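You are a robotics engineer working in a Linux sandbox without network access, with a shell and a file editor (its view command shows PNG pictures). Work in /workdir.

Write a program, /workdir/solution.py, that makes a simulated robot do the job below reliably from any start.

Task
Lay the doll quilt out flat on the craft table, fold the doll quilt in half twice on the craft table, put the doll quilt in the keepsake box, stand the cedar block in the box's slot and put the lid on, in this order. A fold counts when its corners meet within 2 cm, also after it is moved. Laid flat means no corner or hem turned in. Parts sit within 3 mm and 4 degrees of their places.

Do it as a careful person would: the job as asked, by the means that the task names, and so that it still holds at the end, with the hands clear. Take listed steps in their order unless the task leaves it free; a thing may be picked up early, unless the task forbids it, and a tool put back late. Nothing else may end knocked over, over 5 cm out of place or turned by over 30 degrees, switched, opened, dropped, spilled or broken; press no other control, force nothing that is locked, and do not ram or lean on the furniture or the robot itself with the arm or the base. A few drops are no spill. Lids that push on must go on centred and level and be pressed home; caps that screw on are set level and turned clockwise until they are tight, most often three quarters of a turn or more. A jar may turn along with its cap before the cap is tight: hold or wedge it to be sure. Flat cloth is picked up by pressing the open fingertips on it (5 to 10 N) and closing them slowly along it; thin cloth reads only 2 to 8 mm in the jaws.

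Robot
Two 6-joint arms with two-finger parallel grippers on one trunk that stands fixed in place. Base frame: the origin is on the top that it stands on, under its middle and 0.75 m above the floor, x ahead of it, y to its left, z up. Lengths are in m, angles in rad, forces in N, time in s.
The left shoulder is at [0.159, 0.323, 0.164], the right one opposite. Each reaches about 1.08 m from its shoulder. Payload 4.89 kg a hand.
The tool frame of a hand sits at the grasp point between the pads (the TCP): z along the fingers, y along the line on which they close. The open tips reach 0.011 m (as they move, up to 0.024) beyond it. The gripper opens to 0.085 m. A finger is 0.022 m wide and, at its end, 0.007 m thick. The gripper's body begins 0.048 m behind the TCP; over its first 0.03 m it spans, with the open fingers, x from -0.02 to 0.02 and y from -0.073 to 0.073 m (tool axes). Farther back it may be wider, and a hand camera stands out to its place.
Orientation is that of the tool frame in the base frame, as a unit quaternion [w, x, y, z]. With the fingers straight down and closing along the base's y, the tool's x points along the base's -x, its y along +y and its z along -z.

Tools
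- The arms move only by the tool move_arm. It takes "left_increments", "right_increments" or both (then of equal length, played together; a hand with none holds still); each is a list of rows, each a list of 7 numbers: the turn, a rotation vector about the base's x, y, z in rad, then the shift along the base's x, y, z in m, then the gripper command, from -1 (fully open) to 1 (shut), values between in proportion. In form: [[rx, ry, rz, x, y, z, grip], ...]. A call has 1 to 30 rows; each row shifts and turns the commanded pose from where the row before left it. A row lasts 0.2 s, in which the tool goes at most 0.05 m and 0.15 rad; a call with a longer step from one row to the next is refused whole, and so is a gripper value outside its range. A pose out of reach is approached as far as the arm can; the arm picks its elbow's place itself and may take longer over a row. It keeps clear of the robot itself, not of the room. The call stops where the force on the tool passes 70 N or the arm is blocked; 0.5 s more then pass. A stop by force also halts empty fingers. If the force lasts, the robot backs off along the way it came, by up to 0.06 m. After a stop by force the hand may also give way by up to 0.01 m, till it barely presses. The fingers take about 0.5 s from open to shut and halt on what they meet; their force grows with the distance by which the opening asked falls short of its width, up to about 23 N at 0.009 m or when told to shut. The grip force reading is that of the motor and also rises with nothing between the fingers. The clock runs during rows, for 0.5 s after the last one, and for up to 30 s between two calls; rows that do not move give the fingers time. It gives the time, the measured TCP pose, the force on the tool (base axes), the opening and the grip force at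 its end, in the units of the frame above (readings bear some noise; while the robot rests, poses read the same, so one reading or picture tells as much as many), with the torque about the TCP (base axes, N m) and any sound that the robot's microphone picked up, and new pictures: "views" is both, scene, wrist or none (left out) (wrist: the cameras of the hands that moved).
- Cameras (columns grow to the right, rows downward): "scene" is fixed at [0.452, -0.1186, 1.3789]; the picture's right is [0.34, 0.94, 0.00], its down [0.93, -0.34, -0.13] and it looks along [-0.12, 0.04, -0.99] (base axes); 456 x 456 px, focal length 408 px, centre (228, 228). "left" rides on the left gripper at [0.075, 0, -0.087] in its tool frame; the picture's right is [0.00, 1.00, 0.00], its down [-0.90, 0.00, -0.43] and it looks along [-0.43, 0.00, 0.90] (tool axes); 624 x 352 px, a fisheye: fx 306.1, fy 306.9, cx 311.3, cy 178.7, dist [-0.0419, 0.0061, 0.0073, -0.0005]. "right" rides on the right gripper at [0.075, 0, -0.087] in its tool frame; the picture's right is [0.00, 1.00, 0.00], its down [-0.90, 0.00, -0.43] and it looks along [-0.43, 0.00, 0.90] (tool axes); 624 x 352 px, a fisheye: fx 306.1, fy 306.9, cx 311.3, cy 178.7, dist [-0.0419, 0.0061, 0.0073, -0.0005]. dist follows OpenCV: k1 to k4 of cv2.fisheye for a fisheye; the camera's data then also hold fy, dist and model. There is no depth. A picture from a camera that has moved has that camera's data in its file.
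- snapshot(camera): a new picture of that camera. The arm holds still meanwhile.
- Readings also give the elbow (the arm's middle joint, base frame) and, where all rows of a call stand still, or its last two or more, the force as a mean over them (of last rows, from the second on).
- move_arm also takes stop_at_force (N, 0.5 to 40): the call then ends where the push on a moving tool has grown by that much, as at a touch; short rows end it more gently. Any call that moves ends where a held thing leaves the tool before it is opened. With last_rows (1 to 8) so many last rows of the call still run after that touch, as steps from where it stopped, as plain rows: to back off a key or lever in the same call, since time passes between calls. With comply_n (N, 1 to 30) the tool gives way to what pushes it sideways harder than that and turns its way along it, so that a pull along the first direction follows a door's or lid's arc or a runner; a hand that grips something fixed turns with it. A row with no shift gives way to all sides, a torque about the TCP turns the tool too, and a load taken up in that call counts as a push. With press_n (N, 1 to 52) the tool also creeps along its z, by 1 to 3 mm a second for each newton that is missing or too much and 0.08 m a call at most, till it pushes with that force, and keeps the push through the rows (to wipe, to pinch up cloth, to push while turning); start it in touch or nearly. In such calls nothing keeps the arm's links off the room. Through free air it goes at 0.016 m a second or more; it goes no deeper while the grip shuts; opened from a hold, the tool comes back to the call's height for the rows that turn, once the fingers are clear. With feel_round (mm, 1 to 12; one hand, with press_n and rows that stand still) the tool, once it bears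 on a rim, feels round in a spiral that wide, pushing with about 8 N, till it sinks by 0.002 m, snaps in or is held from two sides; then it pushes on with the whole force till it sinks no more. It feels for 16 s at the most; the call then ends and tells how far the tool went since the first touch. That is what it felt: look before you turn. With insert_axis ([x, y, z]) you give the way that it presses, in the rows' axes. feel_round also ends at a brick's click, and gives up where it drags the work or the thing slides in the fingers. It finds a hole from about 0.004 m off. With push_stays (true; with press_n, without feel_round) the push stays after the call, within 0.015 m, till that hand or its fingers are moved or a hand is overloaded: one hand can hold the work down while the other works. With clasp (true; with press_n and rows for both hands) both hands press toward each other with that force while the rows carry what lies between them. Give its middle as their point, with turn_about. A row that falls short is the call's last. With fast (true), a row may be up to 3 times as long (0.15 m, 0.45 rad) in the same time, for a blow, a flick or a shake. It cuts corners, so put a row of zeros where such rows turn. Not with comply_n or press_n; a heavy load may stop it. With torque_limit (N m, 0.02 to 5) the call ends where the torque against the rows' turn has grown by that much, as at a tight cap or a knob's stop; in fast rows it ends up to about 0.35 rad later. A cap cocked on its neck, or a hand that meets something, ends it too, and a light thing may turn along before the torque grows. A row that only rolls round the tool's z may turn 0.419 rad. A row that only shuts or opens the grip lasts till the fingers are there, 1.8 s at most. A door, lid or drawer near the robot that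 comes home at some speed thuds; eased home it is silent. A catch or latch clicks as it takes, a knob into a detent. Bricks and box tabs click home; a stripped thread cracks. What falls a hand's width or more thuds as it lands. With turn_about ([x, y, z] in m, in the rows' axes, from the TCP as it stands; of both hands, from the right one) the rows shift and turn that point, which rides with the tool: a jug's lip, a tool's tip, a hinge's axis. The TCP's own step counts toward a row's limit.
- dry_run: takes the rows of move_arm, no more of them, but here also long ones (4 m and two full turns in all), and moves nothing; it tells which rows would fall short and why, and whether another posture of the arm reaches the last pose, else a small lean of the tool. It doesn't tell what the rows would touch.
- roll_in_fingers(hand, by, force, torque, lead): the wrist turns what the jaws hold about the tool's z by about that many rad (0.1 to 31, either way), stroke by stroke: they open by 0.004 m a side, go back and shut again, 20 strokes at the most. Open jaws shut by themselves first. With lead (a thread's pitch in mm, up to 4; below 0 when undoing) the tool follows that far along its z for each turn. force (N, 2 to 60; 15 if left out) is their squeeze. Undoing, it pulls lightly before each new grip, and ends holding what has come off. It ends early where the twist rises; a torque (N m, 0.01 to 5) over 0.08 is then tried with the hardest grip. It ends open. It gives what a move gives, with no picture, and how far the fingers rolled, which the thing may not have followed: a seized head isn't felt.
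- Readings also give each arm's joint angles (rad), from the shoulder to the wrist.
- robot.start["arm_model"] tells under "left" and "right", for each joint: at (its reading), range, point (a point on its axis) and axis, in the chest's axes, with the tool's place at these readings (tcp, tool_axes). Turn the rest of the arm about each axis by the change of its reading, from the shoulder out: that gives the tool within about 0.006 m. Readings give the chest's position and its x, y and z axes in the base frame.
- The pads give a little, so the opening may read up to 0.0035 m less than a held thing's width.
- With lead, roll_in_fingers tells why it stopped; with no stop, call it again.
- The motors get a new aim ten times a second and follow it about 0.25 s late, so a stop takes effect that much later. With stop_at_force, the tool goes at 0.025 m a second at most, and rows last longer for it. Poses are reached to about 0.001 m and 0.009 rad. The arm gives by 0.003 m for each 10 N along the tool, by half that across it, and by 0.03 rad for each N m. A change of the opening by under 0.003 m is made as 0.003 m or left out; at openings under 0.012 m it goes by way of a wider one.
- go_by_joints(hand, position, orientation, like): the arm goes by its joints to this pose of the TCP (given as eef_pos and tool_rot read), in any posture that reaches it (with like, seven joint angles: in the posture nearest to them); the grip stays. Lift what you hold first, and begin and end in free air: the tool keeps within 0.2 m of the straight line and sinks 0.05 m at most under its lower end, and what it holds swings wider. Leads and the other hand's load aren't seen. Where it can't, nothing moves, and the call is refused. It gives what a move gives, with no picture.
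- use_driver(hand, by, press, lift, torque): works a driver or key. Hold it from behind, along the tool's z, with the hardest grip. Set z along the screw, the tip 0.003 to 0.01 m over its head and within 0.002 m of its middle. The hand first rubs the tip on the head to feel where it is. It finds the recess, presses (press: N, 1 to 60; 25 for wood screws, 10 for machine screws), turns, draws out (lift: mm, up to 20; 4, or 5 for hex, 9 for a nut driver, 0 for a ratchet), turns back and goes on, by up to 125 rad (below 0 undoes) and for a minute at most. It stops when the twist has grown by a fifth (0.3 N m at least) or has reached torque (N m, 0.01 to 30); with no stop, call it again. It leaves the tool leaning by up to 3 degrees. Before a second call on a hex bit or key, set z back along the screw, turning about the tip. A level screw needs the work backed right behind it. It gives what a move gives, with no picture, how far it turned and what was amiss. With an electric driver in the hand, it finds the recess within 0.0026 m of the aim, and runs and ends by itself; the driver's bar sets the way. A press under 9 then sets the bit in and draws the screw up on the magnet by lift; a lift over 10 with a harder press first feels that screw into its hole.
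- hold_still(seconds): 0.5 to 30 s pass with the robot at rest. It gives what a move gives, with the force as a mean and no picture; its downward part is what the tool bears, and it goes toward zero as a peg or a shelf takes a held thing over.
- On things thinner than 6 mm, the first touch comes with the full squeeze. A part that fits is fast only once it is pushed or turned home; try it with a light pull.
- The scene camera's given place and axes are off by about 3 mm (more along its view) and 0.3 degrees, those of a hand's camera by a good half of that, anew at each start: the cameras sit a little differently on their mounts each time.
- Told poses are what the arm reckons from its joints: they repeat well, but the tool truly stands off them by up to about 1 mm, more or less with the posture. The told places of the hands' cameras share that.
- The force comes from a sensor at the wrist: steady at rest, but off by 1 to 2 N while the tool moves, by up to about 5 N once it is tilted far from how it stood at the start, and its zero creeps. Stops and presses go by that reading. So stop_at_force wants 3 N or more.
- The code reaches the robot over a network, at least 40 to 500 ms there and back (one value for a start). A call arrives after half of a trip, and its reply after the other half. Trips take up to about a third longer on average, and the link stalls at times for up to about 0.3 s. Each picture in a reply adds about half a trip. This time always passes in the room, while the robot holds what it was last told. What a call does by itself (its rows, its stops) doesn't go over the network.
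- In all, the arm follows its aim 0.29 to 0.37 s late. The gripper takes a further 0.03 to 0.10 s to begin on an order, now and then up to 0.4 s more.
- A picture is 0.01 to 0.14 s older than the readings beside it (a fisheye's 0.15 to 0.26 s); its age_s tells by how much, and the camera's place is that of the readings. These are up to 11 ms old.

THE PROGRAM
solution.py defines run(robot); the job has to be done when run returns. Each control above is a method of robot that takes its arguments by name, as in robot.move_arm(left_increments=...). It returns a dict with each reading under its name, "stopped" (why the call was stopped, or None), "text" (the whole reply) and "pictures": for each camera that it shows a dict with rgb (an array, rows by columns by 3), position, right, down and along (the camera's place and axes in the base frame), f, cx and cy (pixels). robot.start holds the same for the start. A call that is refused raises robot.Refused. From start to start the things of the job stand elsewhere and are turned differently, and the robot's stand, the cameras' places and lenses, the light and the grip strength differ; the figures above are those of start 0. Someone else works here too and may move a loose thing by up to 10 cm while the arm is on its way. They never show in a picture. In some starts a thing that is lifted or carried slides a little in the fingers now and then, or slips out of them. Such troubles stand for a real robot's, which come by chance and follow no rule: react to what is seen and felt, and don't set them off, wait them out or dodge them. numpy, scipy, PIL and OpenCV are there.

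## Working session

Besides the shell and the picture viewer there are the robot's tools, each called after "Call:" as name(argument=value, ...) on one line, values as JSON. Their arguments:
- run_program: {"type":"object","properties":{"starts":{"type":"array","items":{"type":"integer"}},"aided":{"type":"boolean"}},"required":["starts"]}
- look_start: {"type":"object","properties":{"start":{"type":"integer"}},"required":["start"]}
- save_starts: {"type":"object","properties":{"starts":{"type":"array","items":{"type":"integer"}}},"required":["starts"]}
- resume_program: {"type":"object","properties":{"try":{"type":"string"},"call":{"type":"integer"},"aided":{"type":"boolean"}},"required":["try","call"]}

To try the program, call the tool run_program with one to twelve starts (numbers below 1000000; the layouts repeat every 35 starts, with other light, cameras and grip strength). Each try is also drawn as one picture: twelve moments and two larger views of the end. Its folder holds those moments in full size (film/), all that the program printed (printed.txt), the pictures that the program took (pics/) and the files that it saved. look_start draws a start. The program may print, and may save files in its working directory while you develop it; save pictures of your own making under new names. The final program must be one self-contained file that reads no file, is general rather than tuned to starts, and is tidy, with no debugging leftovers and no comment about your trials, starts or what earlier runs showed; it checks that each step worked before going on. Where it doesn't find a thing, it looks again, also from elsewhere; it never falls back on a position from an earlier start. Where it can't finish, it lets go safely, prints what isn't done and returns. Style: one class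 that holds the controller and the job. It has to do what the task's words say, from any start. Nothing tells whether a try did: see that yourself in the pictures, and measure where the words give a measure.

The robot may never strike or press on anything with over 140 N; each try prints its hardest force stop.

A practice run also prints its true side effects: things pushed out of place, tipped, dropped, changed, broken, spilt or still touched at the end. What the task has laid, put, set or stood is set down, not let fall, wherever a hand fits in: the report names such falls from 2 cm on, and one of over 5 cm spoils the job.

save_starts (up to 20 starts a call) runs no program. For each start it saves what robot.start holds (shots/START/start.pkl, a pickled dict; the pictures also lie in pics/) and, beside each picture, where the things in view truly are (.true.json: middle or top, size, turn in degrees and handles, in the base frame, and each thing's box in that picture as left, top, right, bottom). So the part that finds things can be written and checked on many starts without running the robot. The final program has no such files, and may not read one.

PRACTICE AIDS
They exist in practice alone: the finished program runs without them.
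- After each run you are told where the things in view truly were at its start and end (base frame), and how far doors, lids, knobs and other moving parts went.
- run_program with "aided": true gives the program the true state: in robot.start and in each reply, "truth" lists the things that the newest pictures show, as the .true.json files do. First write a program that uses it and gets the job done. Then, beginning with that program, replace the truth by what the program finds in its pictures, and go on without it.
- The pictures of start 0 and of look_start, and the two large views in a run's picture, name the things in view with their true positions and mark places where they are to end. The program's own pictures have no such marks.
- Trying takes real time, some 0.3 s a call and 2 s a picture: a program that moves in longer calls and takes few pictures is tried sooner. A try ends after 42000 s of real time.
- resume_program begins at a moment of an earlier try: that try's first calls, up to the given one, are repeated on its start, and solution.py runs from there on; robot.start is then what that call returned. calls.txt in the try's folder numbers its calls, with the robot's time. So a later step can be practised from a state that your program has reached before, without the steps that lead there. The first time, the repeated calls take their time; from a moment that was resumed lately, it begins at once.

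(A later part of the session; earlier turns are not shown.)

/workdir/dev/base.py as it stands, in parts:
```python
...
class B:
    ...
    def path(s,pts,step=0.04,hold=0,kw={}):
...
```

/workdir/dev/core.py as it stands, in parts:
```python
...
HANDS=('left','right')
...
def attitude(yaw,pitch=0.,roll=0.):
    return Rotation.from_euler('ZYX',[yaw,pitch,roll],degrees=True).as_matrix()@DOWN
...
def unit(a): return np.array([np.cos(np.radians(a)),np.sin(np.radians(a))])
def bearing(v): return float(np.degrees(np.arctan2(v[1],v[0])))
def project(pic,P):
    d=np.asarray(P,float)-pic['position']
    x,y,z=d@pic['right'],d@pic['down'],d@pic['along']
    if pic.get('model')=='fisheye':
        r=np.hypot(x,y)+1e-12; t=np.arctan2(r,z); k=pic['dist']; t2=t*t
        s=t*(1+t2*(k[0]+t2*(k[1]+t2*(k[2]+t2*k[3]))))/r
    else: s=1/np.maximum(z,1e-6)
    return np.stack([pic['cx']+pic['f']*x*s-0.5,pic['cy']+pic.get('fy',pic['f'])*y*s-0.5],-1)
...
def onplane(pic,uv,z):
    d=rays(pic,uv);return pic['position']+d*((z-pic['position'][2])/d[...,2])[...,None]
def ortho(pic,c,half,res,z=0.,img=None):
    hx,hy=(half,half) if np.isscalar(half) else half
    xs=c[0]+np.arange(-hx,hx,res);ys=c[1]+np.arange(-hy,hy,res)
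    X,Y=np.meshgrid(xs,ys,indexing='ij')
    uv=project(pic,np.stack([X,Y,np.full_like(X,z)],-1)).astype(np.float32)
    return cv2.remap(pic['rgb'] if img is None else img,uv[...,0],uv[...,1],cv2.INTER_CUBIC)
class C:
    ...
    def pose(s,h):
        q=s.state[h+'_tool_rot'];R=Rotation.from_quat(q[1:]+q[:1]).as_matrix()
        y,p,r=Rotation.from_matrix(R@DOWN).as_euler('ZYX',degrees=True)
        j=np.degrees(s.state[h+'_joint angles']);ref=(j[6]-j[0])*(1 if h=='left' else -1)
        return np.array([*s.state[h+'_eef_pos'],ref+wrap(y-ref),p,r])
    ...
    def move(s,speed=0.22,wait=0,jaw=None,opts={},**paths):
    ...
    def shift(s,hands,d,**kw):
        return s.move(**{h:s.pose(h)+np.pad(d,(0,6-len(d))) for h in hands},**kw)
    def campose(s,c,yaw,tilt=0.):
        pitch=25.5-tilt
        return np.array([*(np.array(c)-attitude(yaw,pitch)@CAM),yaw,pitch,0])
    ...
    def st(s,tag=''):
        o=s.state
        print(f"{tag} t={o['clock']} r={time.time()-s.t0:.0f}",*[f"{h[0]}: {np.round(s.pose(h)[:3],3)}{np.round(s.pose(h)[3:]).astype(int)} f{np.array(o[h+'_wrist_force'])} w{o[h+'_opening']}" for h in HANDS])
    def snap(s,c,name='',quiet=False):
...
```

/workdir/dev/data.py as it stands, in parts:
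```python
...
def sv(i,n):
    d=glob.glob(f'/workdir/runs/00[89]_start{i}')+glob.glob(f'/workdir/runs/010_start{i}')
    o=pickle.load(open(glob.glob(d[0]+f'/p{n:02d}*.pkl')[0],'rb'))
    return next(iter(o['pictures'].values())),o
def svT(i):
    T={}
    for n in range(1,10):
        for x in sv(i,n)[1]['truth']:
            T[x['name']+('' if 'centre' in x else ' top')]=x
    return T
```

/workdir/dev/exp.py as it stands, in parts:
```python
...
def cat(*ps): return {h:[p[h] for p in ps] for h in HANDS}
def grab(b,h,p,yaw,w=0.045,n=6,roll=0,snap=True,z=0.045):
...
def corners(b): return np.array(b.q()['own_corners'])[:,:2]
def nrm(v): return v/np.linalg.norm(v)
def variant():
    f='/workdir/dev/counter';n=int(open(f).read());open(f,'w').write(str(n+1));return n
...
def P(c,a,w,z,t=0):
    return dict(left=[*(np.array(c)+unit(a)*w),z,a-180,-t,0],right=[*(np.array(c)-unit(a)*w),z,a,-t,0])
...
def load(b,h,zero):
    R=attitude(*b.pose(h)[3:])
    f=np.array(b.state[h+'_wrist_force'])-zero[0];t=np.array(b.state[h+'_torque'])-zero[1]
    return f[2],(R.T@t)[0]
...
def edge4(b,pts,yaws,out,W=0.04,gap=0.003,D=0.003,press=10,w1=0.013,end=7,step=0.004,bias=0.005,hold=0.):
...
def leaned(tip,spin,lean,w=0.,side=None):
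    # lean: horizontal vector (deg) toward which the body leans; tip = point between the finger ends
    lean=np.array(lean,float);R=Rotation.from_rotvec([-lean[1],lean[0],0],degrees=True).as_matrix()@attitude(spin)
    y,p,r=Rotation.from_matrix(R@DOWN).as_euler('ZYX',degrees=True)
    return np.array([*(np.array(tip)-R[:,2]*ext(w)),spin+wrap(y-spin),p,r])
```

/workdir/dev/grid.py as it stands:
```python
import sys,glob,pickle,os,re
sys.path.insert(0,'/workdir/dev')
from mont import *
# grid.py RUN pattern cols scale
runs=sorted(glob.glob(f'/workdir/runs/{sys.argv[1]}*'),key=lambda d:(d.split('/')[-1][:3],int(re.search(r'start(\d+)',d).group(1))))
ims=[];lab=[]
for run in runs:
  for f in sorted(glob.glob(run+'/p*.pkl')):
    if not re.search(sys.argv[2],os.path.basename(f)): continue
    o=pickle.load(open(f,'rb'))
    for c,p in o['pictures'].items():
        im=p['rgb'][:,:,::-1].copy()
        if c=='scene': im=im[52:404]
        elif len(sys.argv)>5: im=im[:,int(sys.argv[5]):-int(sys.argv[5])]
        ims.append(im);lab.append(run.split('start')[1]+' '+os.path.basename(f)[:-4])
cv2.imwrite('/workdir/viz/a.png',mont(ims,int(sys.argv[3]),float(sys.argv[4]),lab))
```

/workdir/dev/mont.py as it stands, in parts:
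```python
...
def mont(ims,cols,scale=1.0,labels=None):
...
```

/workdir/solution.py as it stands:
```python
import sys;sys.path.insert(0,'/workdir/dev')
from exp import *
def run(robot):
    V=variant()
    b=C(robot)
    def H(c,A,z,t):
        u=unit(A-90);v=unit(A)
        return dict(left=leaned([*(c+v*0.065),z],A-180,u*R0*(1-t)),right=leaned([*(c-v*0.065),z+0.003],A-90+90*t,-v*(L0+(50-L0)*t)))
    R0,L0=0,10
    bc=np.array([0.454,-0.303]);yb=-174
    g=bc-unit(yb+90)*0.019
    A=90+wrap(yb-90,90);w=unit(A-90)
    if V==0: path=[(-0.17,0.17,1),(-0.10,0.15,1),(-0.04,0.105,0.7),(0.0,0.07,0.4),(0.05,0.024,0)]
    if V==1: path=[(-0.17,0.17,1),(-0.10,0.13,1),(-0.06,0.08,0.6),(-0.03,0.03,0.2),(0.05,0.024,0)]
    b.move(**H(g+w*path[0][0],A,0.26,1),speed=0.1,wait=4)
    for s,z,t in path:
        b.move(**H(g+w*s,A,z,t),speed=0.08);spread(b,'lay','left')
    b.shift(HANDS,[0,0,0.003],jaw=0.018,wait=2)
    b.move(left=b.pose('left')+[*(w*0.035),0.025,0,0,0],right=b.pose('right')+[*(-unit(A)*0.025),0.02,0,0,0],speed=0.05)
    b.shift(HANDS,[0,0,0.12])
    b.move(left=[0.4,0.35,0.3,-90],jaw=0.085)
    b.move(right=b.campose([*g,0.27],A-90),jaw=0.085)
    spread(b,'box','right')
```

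View /workdir/viz/a.png

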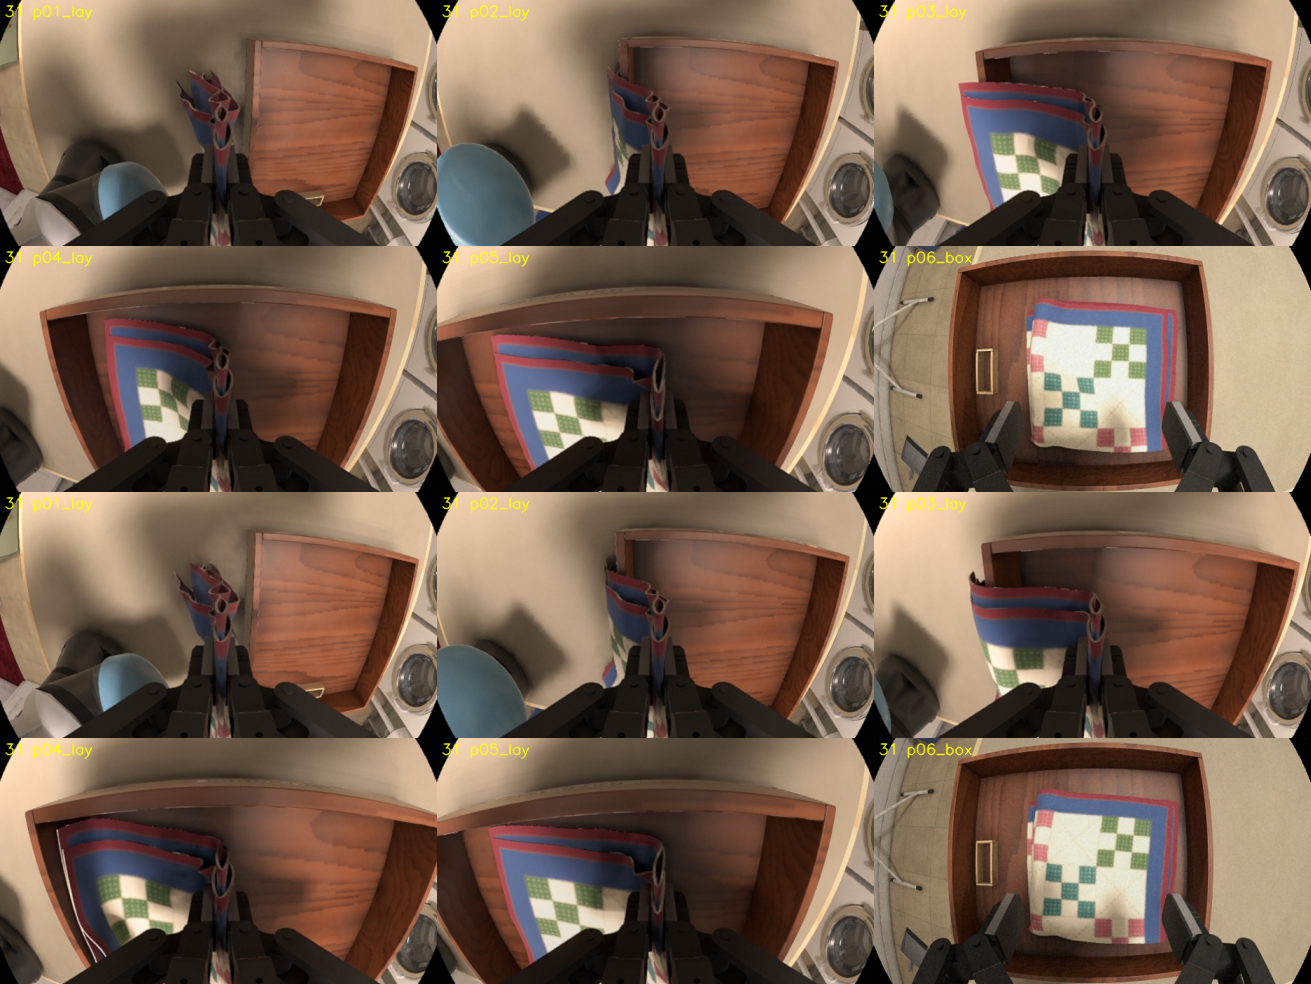

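```bash
cd /workdir && cp runs/060_start31/solution.py dev/lay_box.py; cp runs/059_start31/solution.py dev/transfer.py; cp runs/056_start31/solution.py dev/fold2.py; cp runs/027_start31/solution.py dev/fold1.py; cat dev/data.py dev/mont.py; cat dev/fold1.py; python - <<'EOF'
import sys;sys.path.insert(0,'dev')
from data import *
from mont import mont
ims=[]
for i in range(0,24):
    o=sv(i,7);p=o if 'rgb' in o else list(o['pictures'].values())[0]
    q=[t for t in svT(i) if t['name']=='doll quilt'][0] if isinstance(svT(i),list) else svT(i)['doll quilt']
    ims.append(ortho(p,q['centre'],0.2,0.0013,0.01)[::-1,::-1,::-1].copy())
cv2.imwrite('viz/a.png',mont(ims,6,1,[str(i) for i in range(24)]))
EOF
```

```text
import sys,glob,pickle,os
sys.path.insert(0,'/workdir/dev')
from core import *
from mont import *
def sv(i,n):
    d=glob.glob(f'/workdir/runs/00[89]_start{i}')+glob.glob(f'/workdir/runs/010_start{i}')
    o=pickle.load(open(glob.glob(d[0]+f'/p{n:02d}*.pkl')[0],'rb'))
    return next(iter(o['pictures'].values())),o
def svT(i):
    T={}
    for n in range(1,10):
        for x in sv(i,n)[1]['truth']:
            T[x['name']+('' if 'centre' in x else ' top')]=x
    return T
import cv2,numpy as np,sys
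def mont(ims,cols,scale=1.0,labels=None):
    out=[]
    for i,im in enumerate(ims):
        im=cv2.resize(im,None,fx=scale,fy=scale,interpolation=cv2.INTER_AREA if scale<1 else cv2.INTER_CUBIC)
        if labels: cv2.putText(im,str(labels[i]),(4,16),0,0.5,(0,255,255),1,cv2.LINE_AA)
        out.append(im)
    H=max(i.shape[0] for i in out);W=max(i.shape[1] for i in out)
    rows=(len(out)+cols-1)//cols
    M=np.zeros((rows*H,cols*W,3),np.uint8)
    for i,im in enumerate(out):
        r,c=divmod(i,cols);M[r*H:r*H+im.shape[0],c*W:c*W+im.shape[1]]=im
    return M
import sys;sys.path.insert(0,'/workdir/dev')
from exp import *
def P(c,a,w,z,t=0):
    # a = bearing from right hand to left hand
    return dict(left=[*(np.array(c)+unit(a)*w),z,a-180,-t,0],right=[*(np.array(c)-unit(a)*w),z,a,-t,0])
def lay(b,end,a,sgn,w,t=0,z0=0.):
    u=unit(a+90*sgn);e=np.array(end)
    return b.move(**cat(*[P(e-u*d,a,w,z+z0,t) for d,z in [(.25,.25),(.23,.215),(.15,.16),(.03,.04),(0,.031)]]),speed=0.12)
def run(robot):
    b=C(robot)
    w=np.linalg.norm((b.pose('left')-b.pose('right'))[:2])/2
    b.move(**cat(*[P([0.55-0.13*k/6,0.09+0.05*k/6],90+15*k,w,0.27) for k in range(7)]));b.st()
    lay(b,[0.42,-0.01],180,1,w)
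    b.shift(HANDS,[0,0,0],jaw=0.02,wait=2)
    b.shift(HANDS,[0,-0.03,0.015],speed=0.08)
    b.shift(HANDS,[0,0,0.1])
    b.move(right=[0.4,-0.35,0.3,90],jaw=0.085)
    b.move(left=b.campose([0.47,0.06,0.42],0),jaw=0.085)
    b.snap('left','fold1');b.st()
    c=corners(b);m=c.mean(0);u=nrm(c[1]+c[2]-c[0]-c[3]);v=np.array([u[1],-u[0]]);a=bearing(v)
    pl=m-v*0.02;pr=m-v*0.162
    b.move(left=[*pl,0.1,a-180],right=[*pr,0.1,a],jaw=0.045)
    grab2(b,'left',pl,a-180,0.045,6,14);b.snap('left','pinch')
    b.shift(['left'],[0,0,0.004])
    grab2(b,'right',pr,a,0.045,6,14);b.snap('right','pinch')
    b.shift(HANDS,[0,0,0.03]);b.st()
    b.move(left=b.pose('left')+[*(v*0.02),0,0,0,0],opts=dict(stop_at_force=3));b.st()
    b.shift(HANDS,[0,0,0.19],speed=0.12);b.st();b.snap('left','hang');b.snap('right','hang')
    w=np.linalg.norm((b.pose('left')-b.pose('right'))[:2])/2
    lay(b,[0.35,0.06],90,1,w,z0=0.002);b.st()
    b.snap('left','down')
    b.shift(HANDS,[0,0,0],jaw=0.025,wait=2);b.snap('left','open')
    b.shift(HANDS,[0,0,0.06],speed=0.08)
    b.snap('left','up');b.snap('right','up')Traceback (most recent call last):
  File "<stdin>", line 6, in <module>
TypeError: tuple indices must be integers or slices, not str
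```

View /workdir/viz/a.png

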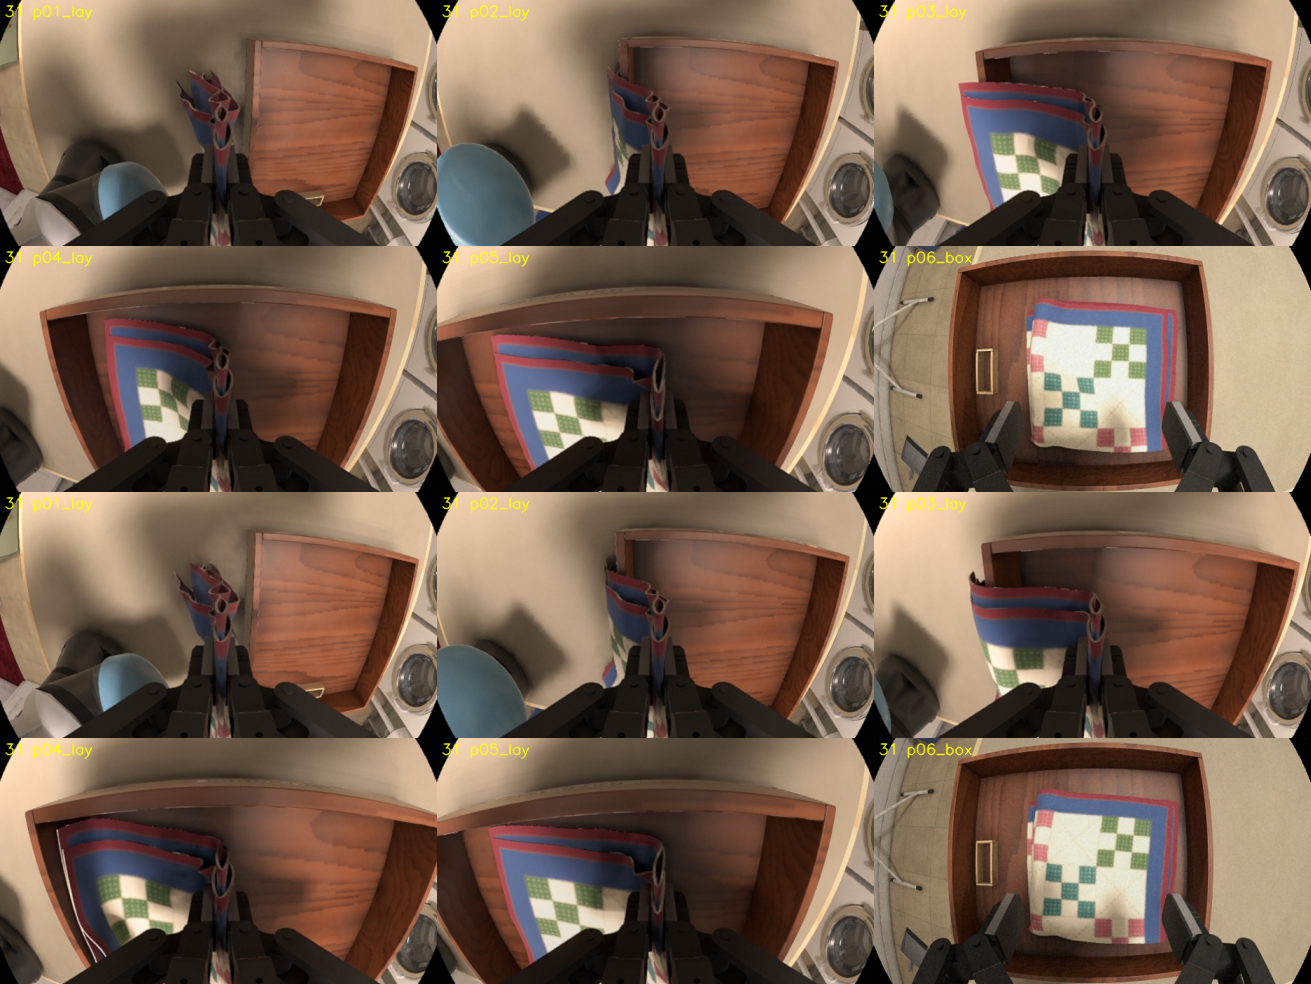

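```bash
cd /workdir && python - <<'EOF'
import sys;sys.path.insert(0,'dev')
from data import *
ims=[]
for i in range(0,24):
    p,o=sv(i,7);q=svT(i)['doll quilt']
    im=ortho(p,q['centre'],0.2,0.0013,0.01)[:,:,::-1].copy()
    for k,c in enumerate(q['own_corners']):
        r=onplane(p,project(p,np.array(c)),0.01)
        u=((r[:2]-np.array(q['centre'][:2])+0.2)/0.0013).astype(int)
        cv2.circle(im,(int(u[1]),int(u[0])),5,(0,255,0),1)
    ims.append(im[::-1,::-1].copy())
cv2.imwrite('viz/a.png',mont(ims,6,1,[str(i) for i in range(24)]))
print(sv(0,7)[0]['position'],sv(0,8)[0]['position'],sv(0,9)[0]['position'])
EOF
```

```text
[0.506 0.052 0.36 ] [ 0.435 -0.006  0.3  ] [0.436 0.113 0.3  ]
```

View /workdir/viz/a.png

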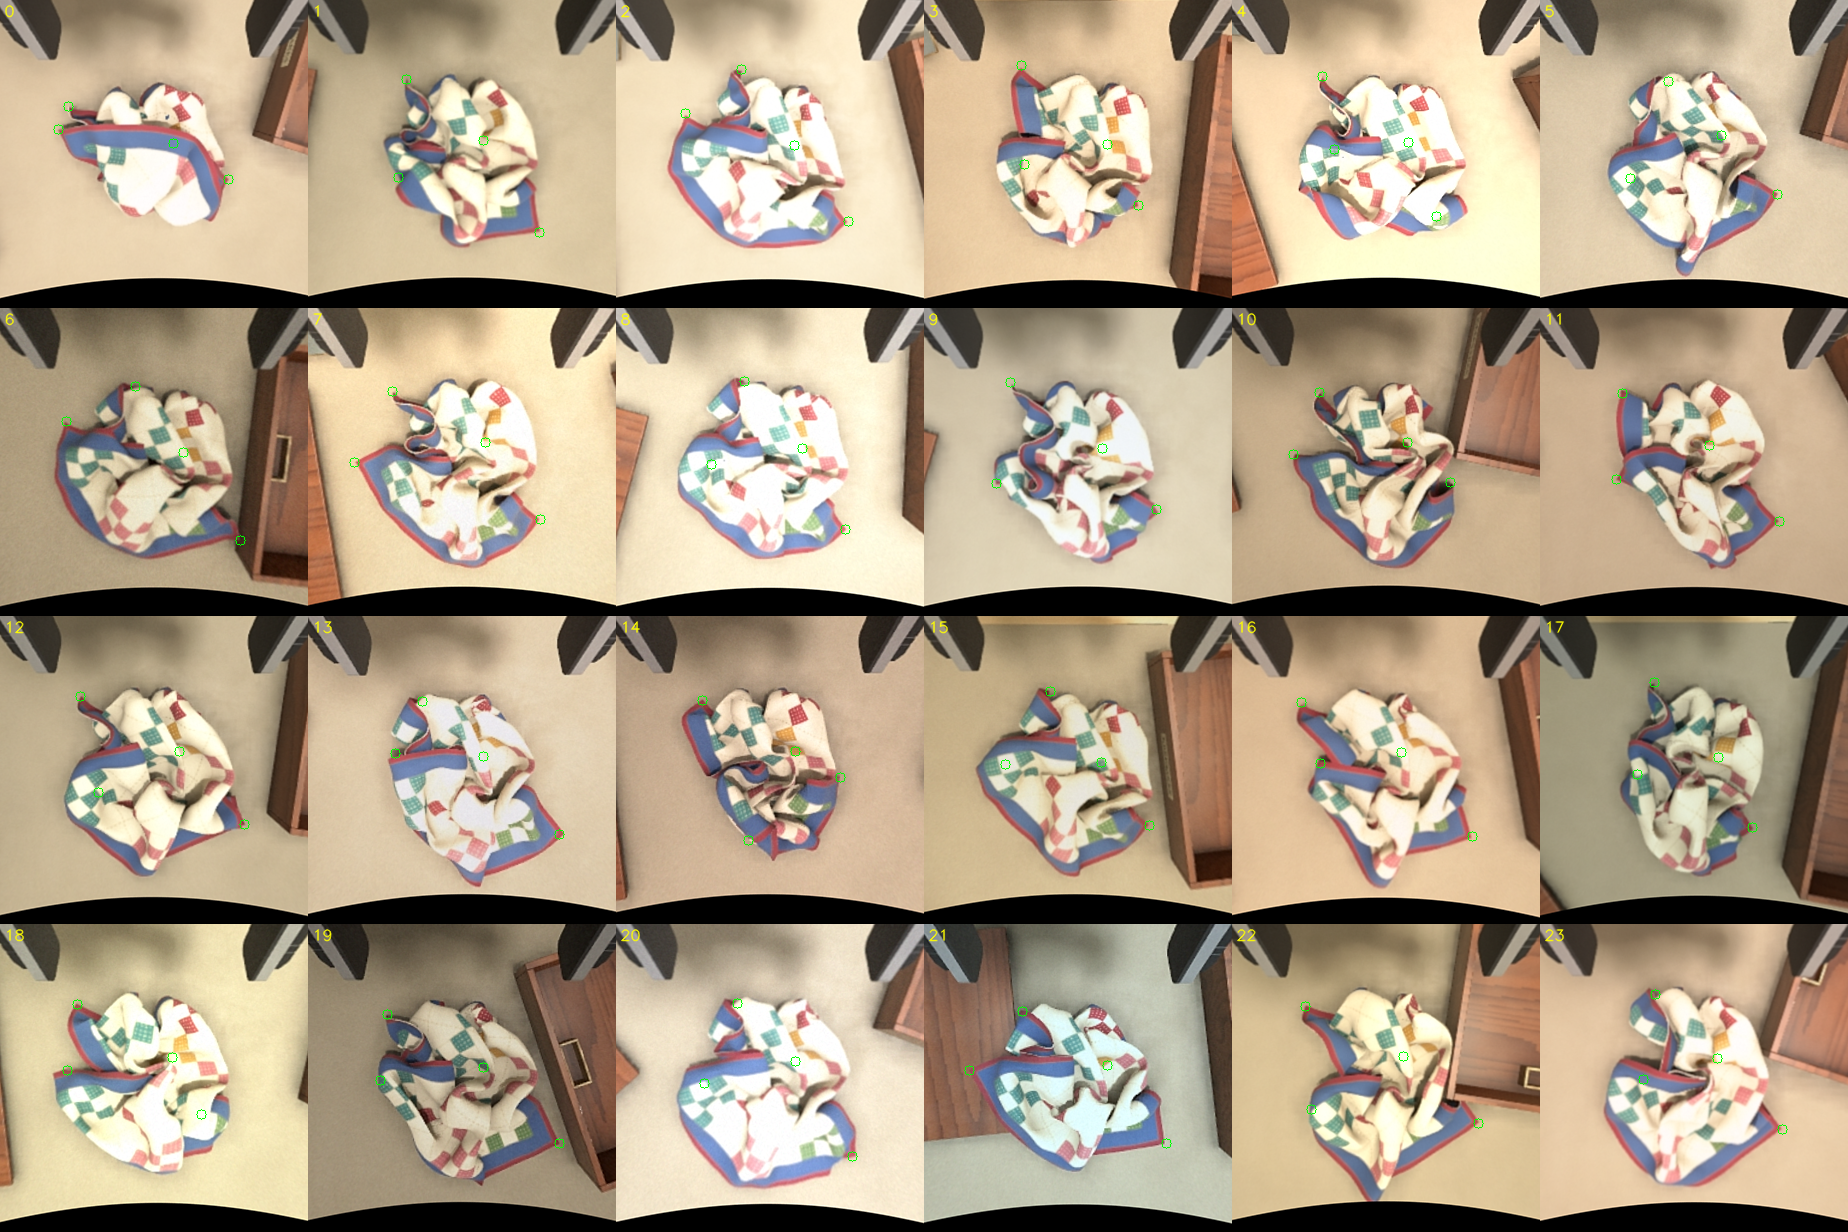

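```bash
cd /workdir && cat > solution.py <<'EOF'
import sys;sys.path.insert(0,'/workdir/dev')
from exp import *
def run(robot):
    V=variant()
    b=C(robot)
    b.move(right=[0.4,-0.35,0.3,90],jaw=0.085)
    b.move(left=b.campose([0.47,0.08,0.42],0),jaw=0.085);b.snap('left','s')
    c=corners(b);m=c.mean(0)
    i=min(range(4),key=lambda i:(c[i]+c[i-1])[0]);L,R=sorted([i,(i-1)%4],key=lambda k:-c[k][1])
    v=nrm(c[L]-c[R]);a=bearing(v);out=unit(a+90)
    if V==0:
        edge4(b,dict(left=c[L]-v*0.022,right=c[R]+v*0.022),dict(left=a-180,right=a),out,0.034,D=0.003,gap=0.004)
    else:
        b.move(left=[*c[L],0.1,a-180],right=[*c[R],0.1,a],jaw=0.04)
        grab(b,'left',c[L]-v*0.02-out*0.028,a-180,0.04);grab(b,'right',c[R]+v*0.02-out*0.028,a,0.04)
    b.shift(HANDS,[0,0,0.04])
    l,r=b.pose('left'),b.pose('right');w=np.linalg.norm((l-r)[:2])/2;m=(l+r)[:2]/2
    b.move(**P(m+[0.05,0],90,w,0.15),speed=0.12)
    b.move(left=b.pose('left')+[0,0.1,0,0,0,0],opts=dict(stop_at_force=3));b.st()
    w=np.linalg.norm((b.pose('left')-b.pose('right'))[:2])/2;print(w)
    b.move(**cat(P([0.55,0.085],90,w,0.36),P([0.74,0.085],90,w,0.42)),speed=0.15);b.snap('left','hang')
    b.move(**cat(*[P([x,0.085],90,w,z) for x,z in[(0.74,0.35),(0.6,0.28),(0.42,0.13),(0.31,0.04),(0.28,0.031)]]),speed=0.12);b.snap('left','down')
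    b.shift(HANDS,[0,0,0],jaw=0.02,wait=2)
    b.shift(HANDS,[-0.03,0,0.015],speed=0.08)
    b.shift(HANDS,[0,0,0.1])
    b.move(right=[0.4,-0.35,0.3,90],jaw=0.085)
    b.move(left=b.campose([0.47,0.08,0.42],0),jaw=0.085);b.snap('left','e')
EOF
echo 0 > dev/counter
```

```text
(no output)
```

Call:
resume_program(try="012_start31", call=14, aided=true)

```text
start 31: the program ran to its end; ended at 86 s after 26 calls; force stops 0; side effects: none; picture: runs/062_start31/film.png
truly, at the start (base frame, m): doll quilt middle [0.408, 0.044, 0.021], its own corners [[0.422, 0.023, 0.001], [0.496, 0.139, 0.018], [0.42, 0.165, 0.001], [0.329, -0.071, 0.002]], 26% lying open; craft table top [0.29, 0.1, 0.0], turned 90.0 degrees; keepsake box top [0.452, -0.285, 0.006], turned -174.0 degrees; keepsake box middle [0.454, -0.303, 0.032], turned -174.0 degrees; cedar block middle [0.608, 0.41, 0.03], turned 37.0 degrees; keepsake box lid middle [0.354, 0.48, 0.022], turned -83.0 degrees; cedar block board middle [0.624, 0.384, 0.004], turned 94.0 degrees
truly, at the end (base frame, m): doll quilt middle [0.441, 0.09, 0.003], its own corners [[0.637, -0.086, 0.001], [0.608, 0.289, 0.001], [0.272, 0.263, 0.001], [0.264, -0.095, 0.001]], 93% lying open; craft table top [0.29, 0.1, 0.0], turned 90.0 degrees; keepsake box top [0.452, -0.285, 0.006], turned -174.0 degrees; keepsake box middle [0.454, -0.303, 0.032], turned -174.0 degrees; cedar block middle [0.608, 0.41, 0.03], turned 37.0 degrees; keepsake box lid middle [0.354, 0.48, 0.022], turned -83.0 degrees; cedar block board middle [0.624, 0.384, 0.004], turned 94.0 degrees
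1 s left [[0.545, -0.128, 0.001], [0.433, 0.199, 0.002], [0.174, 0.221, 0.001], [0.179, -0.122, 0.01]] 0.83 0.033 {}
   ! left hand out of reach, approached as far as the arm can: row 1 (row 1: the arm would meet the robot's body; short by 0.03 m and 0.0 rad)
   l 0/21 D 2.2 0/1 0.0019 23.9 0.0019
   r 10/21 D 1.9 9/9 0.0019 24.4 0.0019
 t=63.5 r=68 l: [0.25  0.218 0.15 ][-90   0   0] f[ 0.1 -2.  -0.3] w0.0019 r: [ 0.25  -0.098  0.151][90  0  0] f[-0.6  1.2 -0.6] w0.0019
0.15815019759709437
2 hang left [[0.758, -0.082, 0.05], [0.723, 0.248, 0.083], [0.731, 0.268, 0.388], [0.739, -0.087, 0.395]] 0.13 0.412 {}
3 down left [[0.637, -0.086, 0.001], [0.608, 0.289, 0.001], [0.29, 0.268, 0.001], [0.282, -0.085, 0.008]] 0.91 0.029 {}
4 e left [[0.637, -0.086, 0.001], [0.608, 0.289, 0.001], [0.272, 0.263, 0.001], [0.264, -0.095, 0.001]] 0.93 0.031 {}
```

Call:
resume_program(try="012_start31", call=14, aided=true)

```text
start 31: the program ran to its end; ended at 81 s after 27 calls; force stops 0; side effects: none; picture: runs/063_start31/film.png
truly, at the start (base frame, m): doll quilt middle [0.408, 0.044, 0.021], its own corners [[0.422, 0.023, 0.001], [0.496, 0.139, 0.018], [0.42, 0.165, 0.001], [0.329, -0.071, 0.002]], 26% lying open; craft table top [0.29, 0.1, 0.0], turned 90.0 degrees; keepsake box top [0.452, -0.285, 0.006], turned -174.0 degrees; keepsake box middle [0.454, -0.303, 0.032], turned -174.0 degrees; cedar block middle [0.608, 0.41, 0.03], turned 37.0 degrees; keepsake box lid middle [0.354, 0.48, 0.022], turned -83.0 degrees; cedar block board middle [0.624, 0.384, 0.004], turned 94.0 degrees
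truly, at the end (base frame, m): doll quilt middle [0.428, 0.064, 0.002], its own corners [[0.597, -0.134, 0.001], [0.618, 0.238, 0.001], [0.284, 0.26, 0.009], [0.244, -0.071, 0.001]], 90% lying open; craft table top [0.29, 0.1, 0.0], turned 90.0 degrees; keepsake box top [0.452, -0.285, 0.006], turned -174.0 degrees; keepsake box middle [0.454, -0.303, 0.032], turned -174.0 degrees; cedar block middle [0.608, 0.41, 0.03], turned 37.0 degrees; keepsake box lid middle [0.354, 0.48, 0.022], turned -83.0 degrees; cedar block board middle [0.624, 0.384, 0.004], turned 94.0 degrees
1 s left [[0.545, -0.128, 0.001], [0.433, 0.199, 0.002], [0.174, 0.221, 0.001], [0.179, -0.122, 0.01]] 0.83 0.033 {}
   ! left hand out of reach, approached as far as the arm can: row 1 (row 1: the arm would meet the robot's body; short by 0.006 m and 0.0 rad)
left touch 0.0244 [-0.2, -0.4, 2.7] -> 0.0262 [-0.2, 0.3, 1.8] 0.0024 43.9
right touch 0.0242 [-0.3, 0.7, 0.8] -> 0.0263 [-0.5, 0.7, 1.3] 0.0019 51.5
 t=57.9 r=64 l: [0.255 0.229 0.15 ][-90   0   0] f[ 0.1 -2.3 -0.1] w0.0024 r: [ 0.254 -0.1    0.15 ][90  0  0] f[ 0.1  2.5 -1.4] w0.0019
0.1646009188917243
4 hang left [[0.737, -0.125, 0.077], [0.739, 0.238, 0.064], [0.739, 0.264, 0.389], [0.726, -0.1, 0.375]] 0.08 0.408 {}
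5 down left [[0.598, -0.135, 0.001], [0.618, 0.238, 0.001], [0.28, 0.264, 0.002], [0.256, -0.09, 0.001]] 0.89 0.02 {}
6 e left [[0.597, -0.134, 0.001], [0.618, 0.238, 0.001], [0.284, 0.26, 0.009], [0.244, -0.071, 0.001]] 0.9 0.017 {}
```

```bash
cd /workdir && python dev/grid.py '06[23]*' '_(s|hang|down|e).pkl' 4 0.75
```

```text
(no output)
```

View /workdir/viz/a.png

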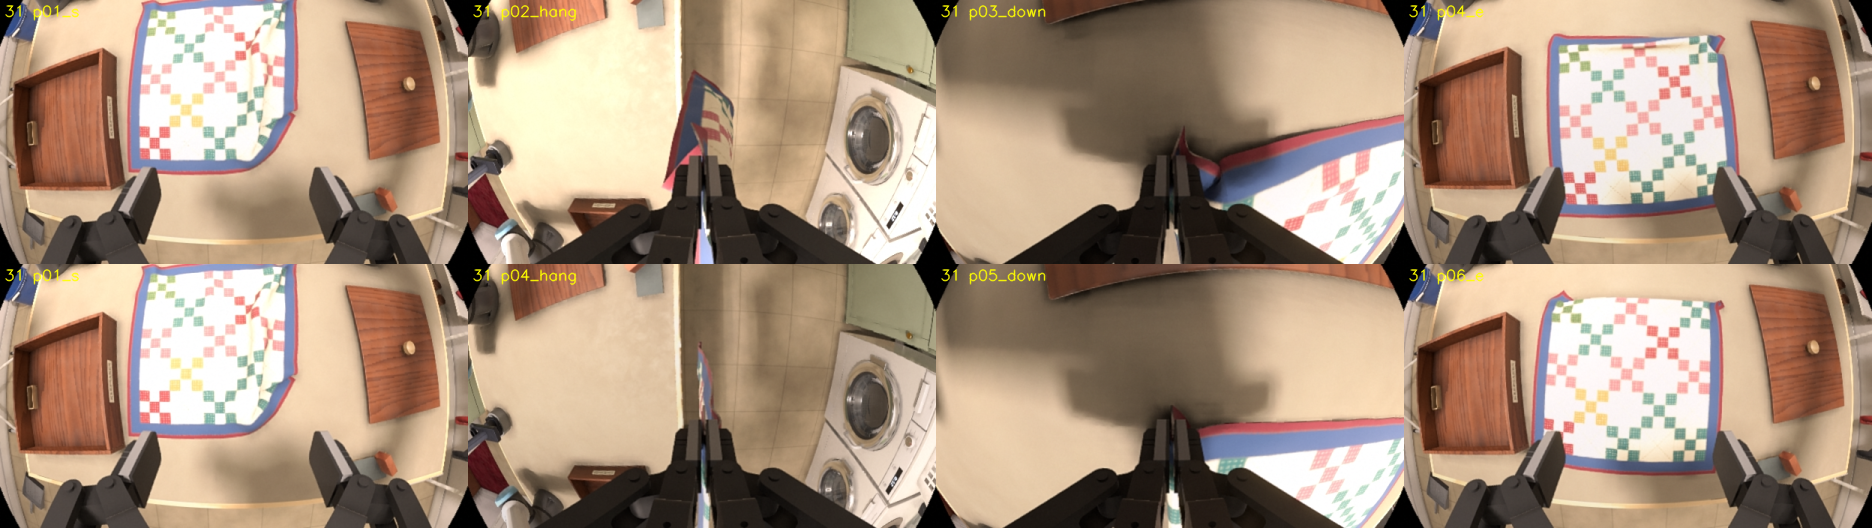

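```bash
cd /workdir
python - <<'EOF'
import pickle,numpy as np
np.set_printoptions(precision=4,suppress=True)
s=pickle.load(open('shots/0/start.pkl','rb'))
print(s.keys())
for h in('left','right'):
    m=s['arm_model'][h]
    for k,v in m.items():
        if isinstance(v,list) and isinstance(v[0],dict):
            for j in v: print(h,j)
        else: print(h,k,v)
import sys;sys.path.insert(0,'dev')
for i in range(0,40,8):
    s=pickle.load(open(f'shots/{i}/start.pkl','rb'));print(i,{k:v for k,v in s.items() if 'chest' in k},s['left_eef_pos'],s['right_eef_pos'],s['pictures']['scene']['position'])
EOF
```

```text
dict_keys(['stopped', 'text', 'clock', 'left_eef_pos', 'left_tool_rot', 'left_wrist_force', 'left_torque', 'left_opening', 'left_gripper_force', 'left_joint angles', 'left_elbow', 'right_eef_pos', 'right_tool_rot', 'right_wrist_force', 'right_torque', 'right_opening', 'right_gripper_force', 'right_joint angles', 'right_elbow', 'chest position', 'chest axes', 'pictures', 'arm_model'])
left at [-0.79482, -0.24976, 0.0, 1.77535, 1.52507, 1.5708, -0.795]
left range [[-2.96706, 2.96706], [-1.65806, 1.95477], [0.0, 0.0], [0.03491, 2.86234], [-1.15192, 4.76475], [-2.96706, 2.96706], [-3.05433, 3.05433]]
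left point [[0.06, 0.42, 0.0], [0.1585, 0.3233, 0.0], [0.1585, 0.3233, 0.0], [-0.0086, 0.3401, 0.4118], [0.2657, 0.6196, 0.4296], [0.3563, 0.5307, 0.4296], [0.4264, 0.602, 0.3295]]
left axis [[0.0, 0.0, -1.0], [-0.7137, 0.7004, 0.0], [0.0, 0.0, 0.0], [-0.7137, 0.7004, 0.0], [0.7137, -0.7004, 0.0], [0.7004, 0.7137, -0.0006], [0.0003, 0.0005, 1.0]]
left slides [False, False, False, False, False, False, False]
left tcp [0.4263, 0.6019, 0.1875]
left tool_axes [[-1.0, 0.0001, 0.0003], [0.0001, 1.0, -0.0005], [-0.0003, -0.0005, -1.0]]
right at [-0.40073, 0.00628, 0.0, 1.69437, 1.69978, 1.57062, -0.40212]
right range [[-2.96706, 2.96706], [-1.65806, 1.95477], [0.0, 0.0], [0.03491, 2.86234], [-1.15192, 4.76475], [-2.96706, 2.96706], [-3.05433, 3.05433]]
right point [[0.06, -0.42, 0.0], [0.1138, -0.2929, 0.0], [0.1138, -0.2929, 0.0], [0.0652, -0.4146, 0.425], [0.4231, -0.5662, 0.3742], [0.4726, -0.4493, 0.3742], [0.5646, -0.4883, 0.2741]]
right axis [[0.0, 0.0, 1.0], [0.3901, 0.9208, 0.0], [0.0, 0.0, 0.0], [0.3901, 0.9208, 0.0], [-0.3901, -0.9208, 0.0], [-0.9208, 0.3901, 0.0011], [-0.0009, 0.0006, -1.0]]
right slides [False, False, False, False, False, False, False]
right tcp [0.5645, -0.4882, 0.1321]
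right tool_axes [[-1.0, -0.0014, 0.0009], [-0.0014, 1.0, 0.0006], [-0.0009, 0.0006, -1.0]]
0 {'chest position': [0.0, -0.0002, 0.164], 'chest axes': [[1.0, 0.0004, 0.0], [-0.0004, 1.0, 0.0], [0.0, 0.0, 1.0]]} [0.426, 0.6023, 0.3514] [0.5647, -0.4881, 0.2959] [ 0.452  -0.1186  1.3789]
8 {'chest position': [0.0, 0.0, 0.1639], 'chest axes': [[1.0, 0.0, 0.0], [0.0, 1.0, 0.0], [0.0, 0.0, 1.0]]} [0.396, 0.66, 0.3773] [0.5394, -0.3021, 0.2705] [0.2975 0.4921 1.339 ]
16 {'chest position': [-0.0, -0.0001, 0.1641], 'chest axes': [[1.0, 0.0004, 0.0], [-0.0004, 1.0, 0.0], [0.0, 0.0, 1.0]]} [0.5907, 0.6211, 0.3127] [0.6122, -0.3783, 0.3059] [0.1569 0.2606 1.3885]
24 {'chest position': [0.0001, 0.0, 0.1641], 'chest axes': [[1.0, 0.0, 0.0], [0.0, 1.0, 0.0], [0.0, 0.0, 1.0]]} [0.5498, 0.1108, 0.307] [0.5632, -0.442, 0.2605] [0.667  0.2948 1.3155]
32 {'chest position': [0.0, 0.0002, 0.1639], 'chest axes': [[1.0, 0.0, 0.0], [0.0, 1.0, 0.0], [0.0, 0.0, 1.0]]} [0.5974, 0.5948, 0.319] [0.5245, -0.3185, 0.2568] [ 0.089  -0.046   1.3813]
```

```bash
cd /workdir && cat > solution.py <<'EOF'
import sys;sys.path.insert(0,'/workdir/dev')
from exp import *
def run(robot):
    b=C(robot)
    b.move(right=[0.3,-0.75,0.35,0],left=[0.45,0.2,0.35,-90])
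    p0=b.pose('left')
    def ok(q):
        t=robot.dry_run(left_increments=[[*Rotation.from_matrix(attitude(*q[3:])@attitude(*p0[3:]).T).as_rotvec(),*(np.array(q[:3])-p0[:3]),1]])['text']
        return 'would fall short' not in t
    for z,lean in((0.02,(0,0)),(0.25,(0,0)),(0.02,(-25,0))):
        out=[]
        for y in(0.35,0.25,0.15,0.05,-0.05,-0.15,-0.25,-0.35):
            lo,hi=0.1,0.42
            for _ in range(5):
                x=(lo+hi)/2
                if ok(leaned([x,y,z],-90,lean)): hi=x
                else: lo=x
            out.append((y,round(hi,2)))
        print(z,lean,out)
    for z in(0.02,0.2,0.42):
        lo,hi=0.6,1.1
        for _ in range(7):
            x=(lo+hi)/2
            if ok([0.06+x*0.8,0.42-x*0.6,z,-90,0,0]): lo=x
            else: hi=x
        print(z,round(lo,3))
EOF
```

```text
(no output)
```

Call:
run_program(starts=[31], aided=true)

```text
start 31: the program ran to its end; ended at 30 s after 142 calls; force stops 0; side effects: none; picture: runs/064_start31/film.png
truly, at the start (base frame, m): doll quilt middle [0.408, 0.044, 0.021], its own corners [[0.422, 0.023, 0.001], [0.496, 0.139, 0.018], [0.42, 0.165, 0.001], [0.329, -0.071, 0.002]], 26% lying open; craft table top [0.29, 0.1, 0.0], turned 90.0 degrees; keepsake box top [0.452, -0.285, 0.006], turned -174.0 degrees; keepsake box middle [0.454, -0.303, 0.032], turned -174.0 degrees; cedar block middle [0.608, 0.41, 0.03], turned 37.0 degrees; keepsake box lid middle [0.354, 0.48, 0.022], turned -83.0 degrees; cedar block board middle [0.624, 0.384, 0.004], turned 94.0 degrees
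truly, at the end (base frame, m): doll quilt middle [0.408, 0.044, 0.021], its own corners [[0.422, 0.023, 0.001], [0.496, 0.139, 0.018], [0.42, 0.165, 0.001], [0.329, -0.071, 0.002]], 26% lying open; craft table top [0.29, 0.1, 0.0], turned 90.0 degrees; keepsake box top [0.452, -0.285, 0.006], turned -174.0 degrees; keepsake box middle [0.454, -0.303, 0.032], turned -174.0 degrees; cedar block middle [0.608, 0.41, 0.03], turned 37.0 degrees; keepsake box lid middle [0.354, 0.48, 0.022], turned -83.0 degrees; cedar block board middle [0.624, 0.384, 0.004], turned 94.0 degrees
0.02 (0, 0) [(0.35, 0.29), (0.25, 0.23), (0.15, 0.11), (0.05, 0.11), (-0.05, 0.11), (-0.15, 0.11), (-0.25, 0.25), (-0.35, 0.34)]
0.25 (0, 0) [(0.35, 0.19), (0.25, 0.11), (0.15, 0.11), (0.05, 0.11), (-0.05, 0.11), (-0.15, 0.11), (-0.25, 0.31), (-0.35, 0.37)]
0.02 (-25, 0) [(0.35, 0.42), (0.25, 0.38), (0.15, 0.11), (0.05, 0.13), (-0.05, 0.15), (-0.15, 0.16), (-0.25, 0.32), (-0.35, 0.42)]
0.02 0.924
0.2 0.881
0.42 0.764
```

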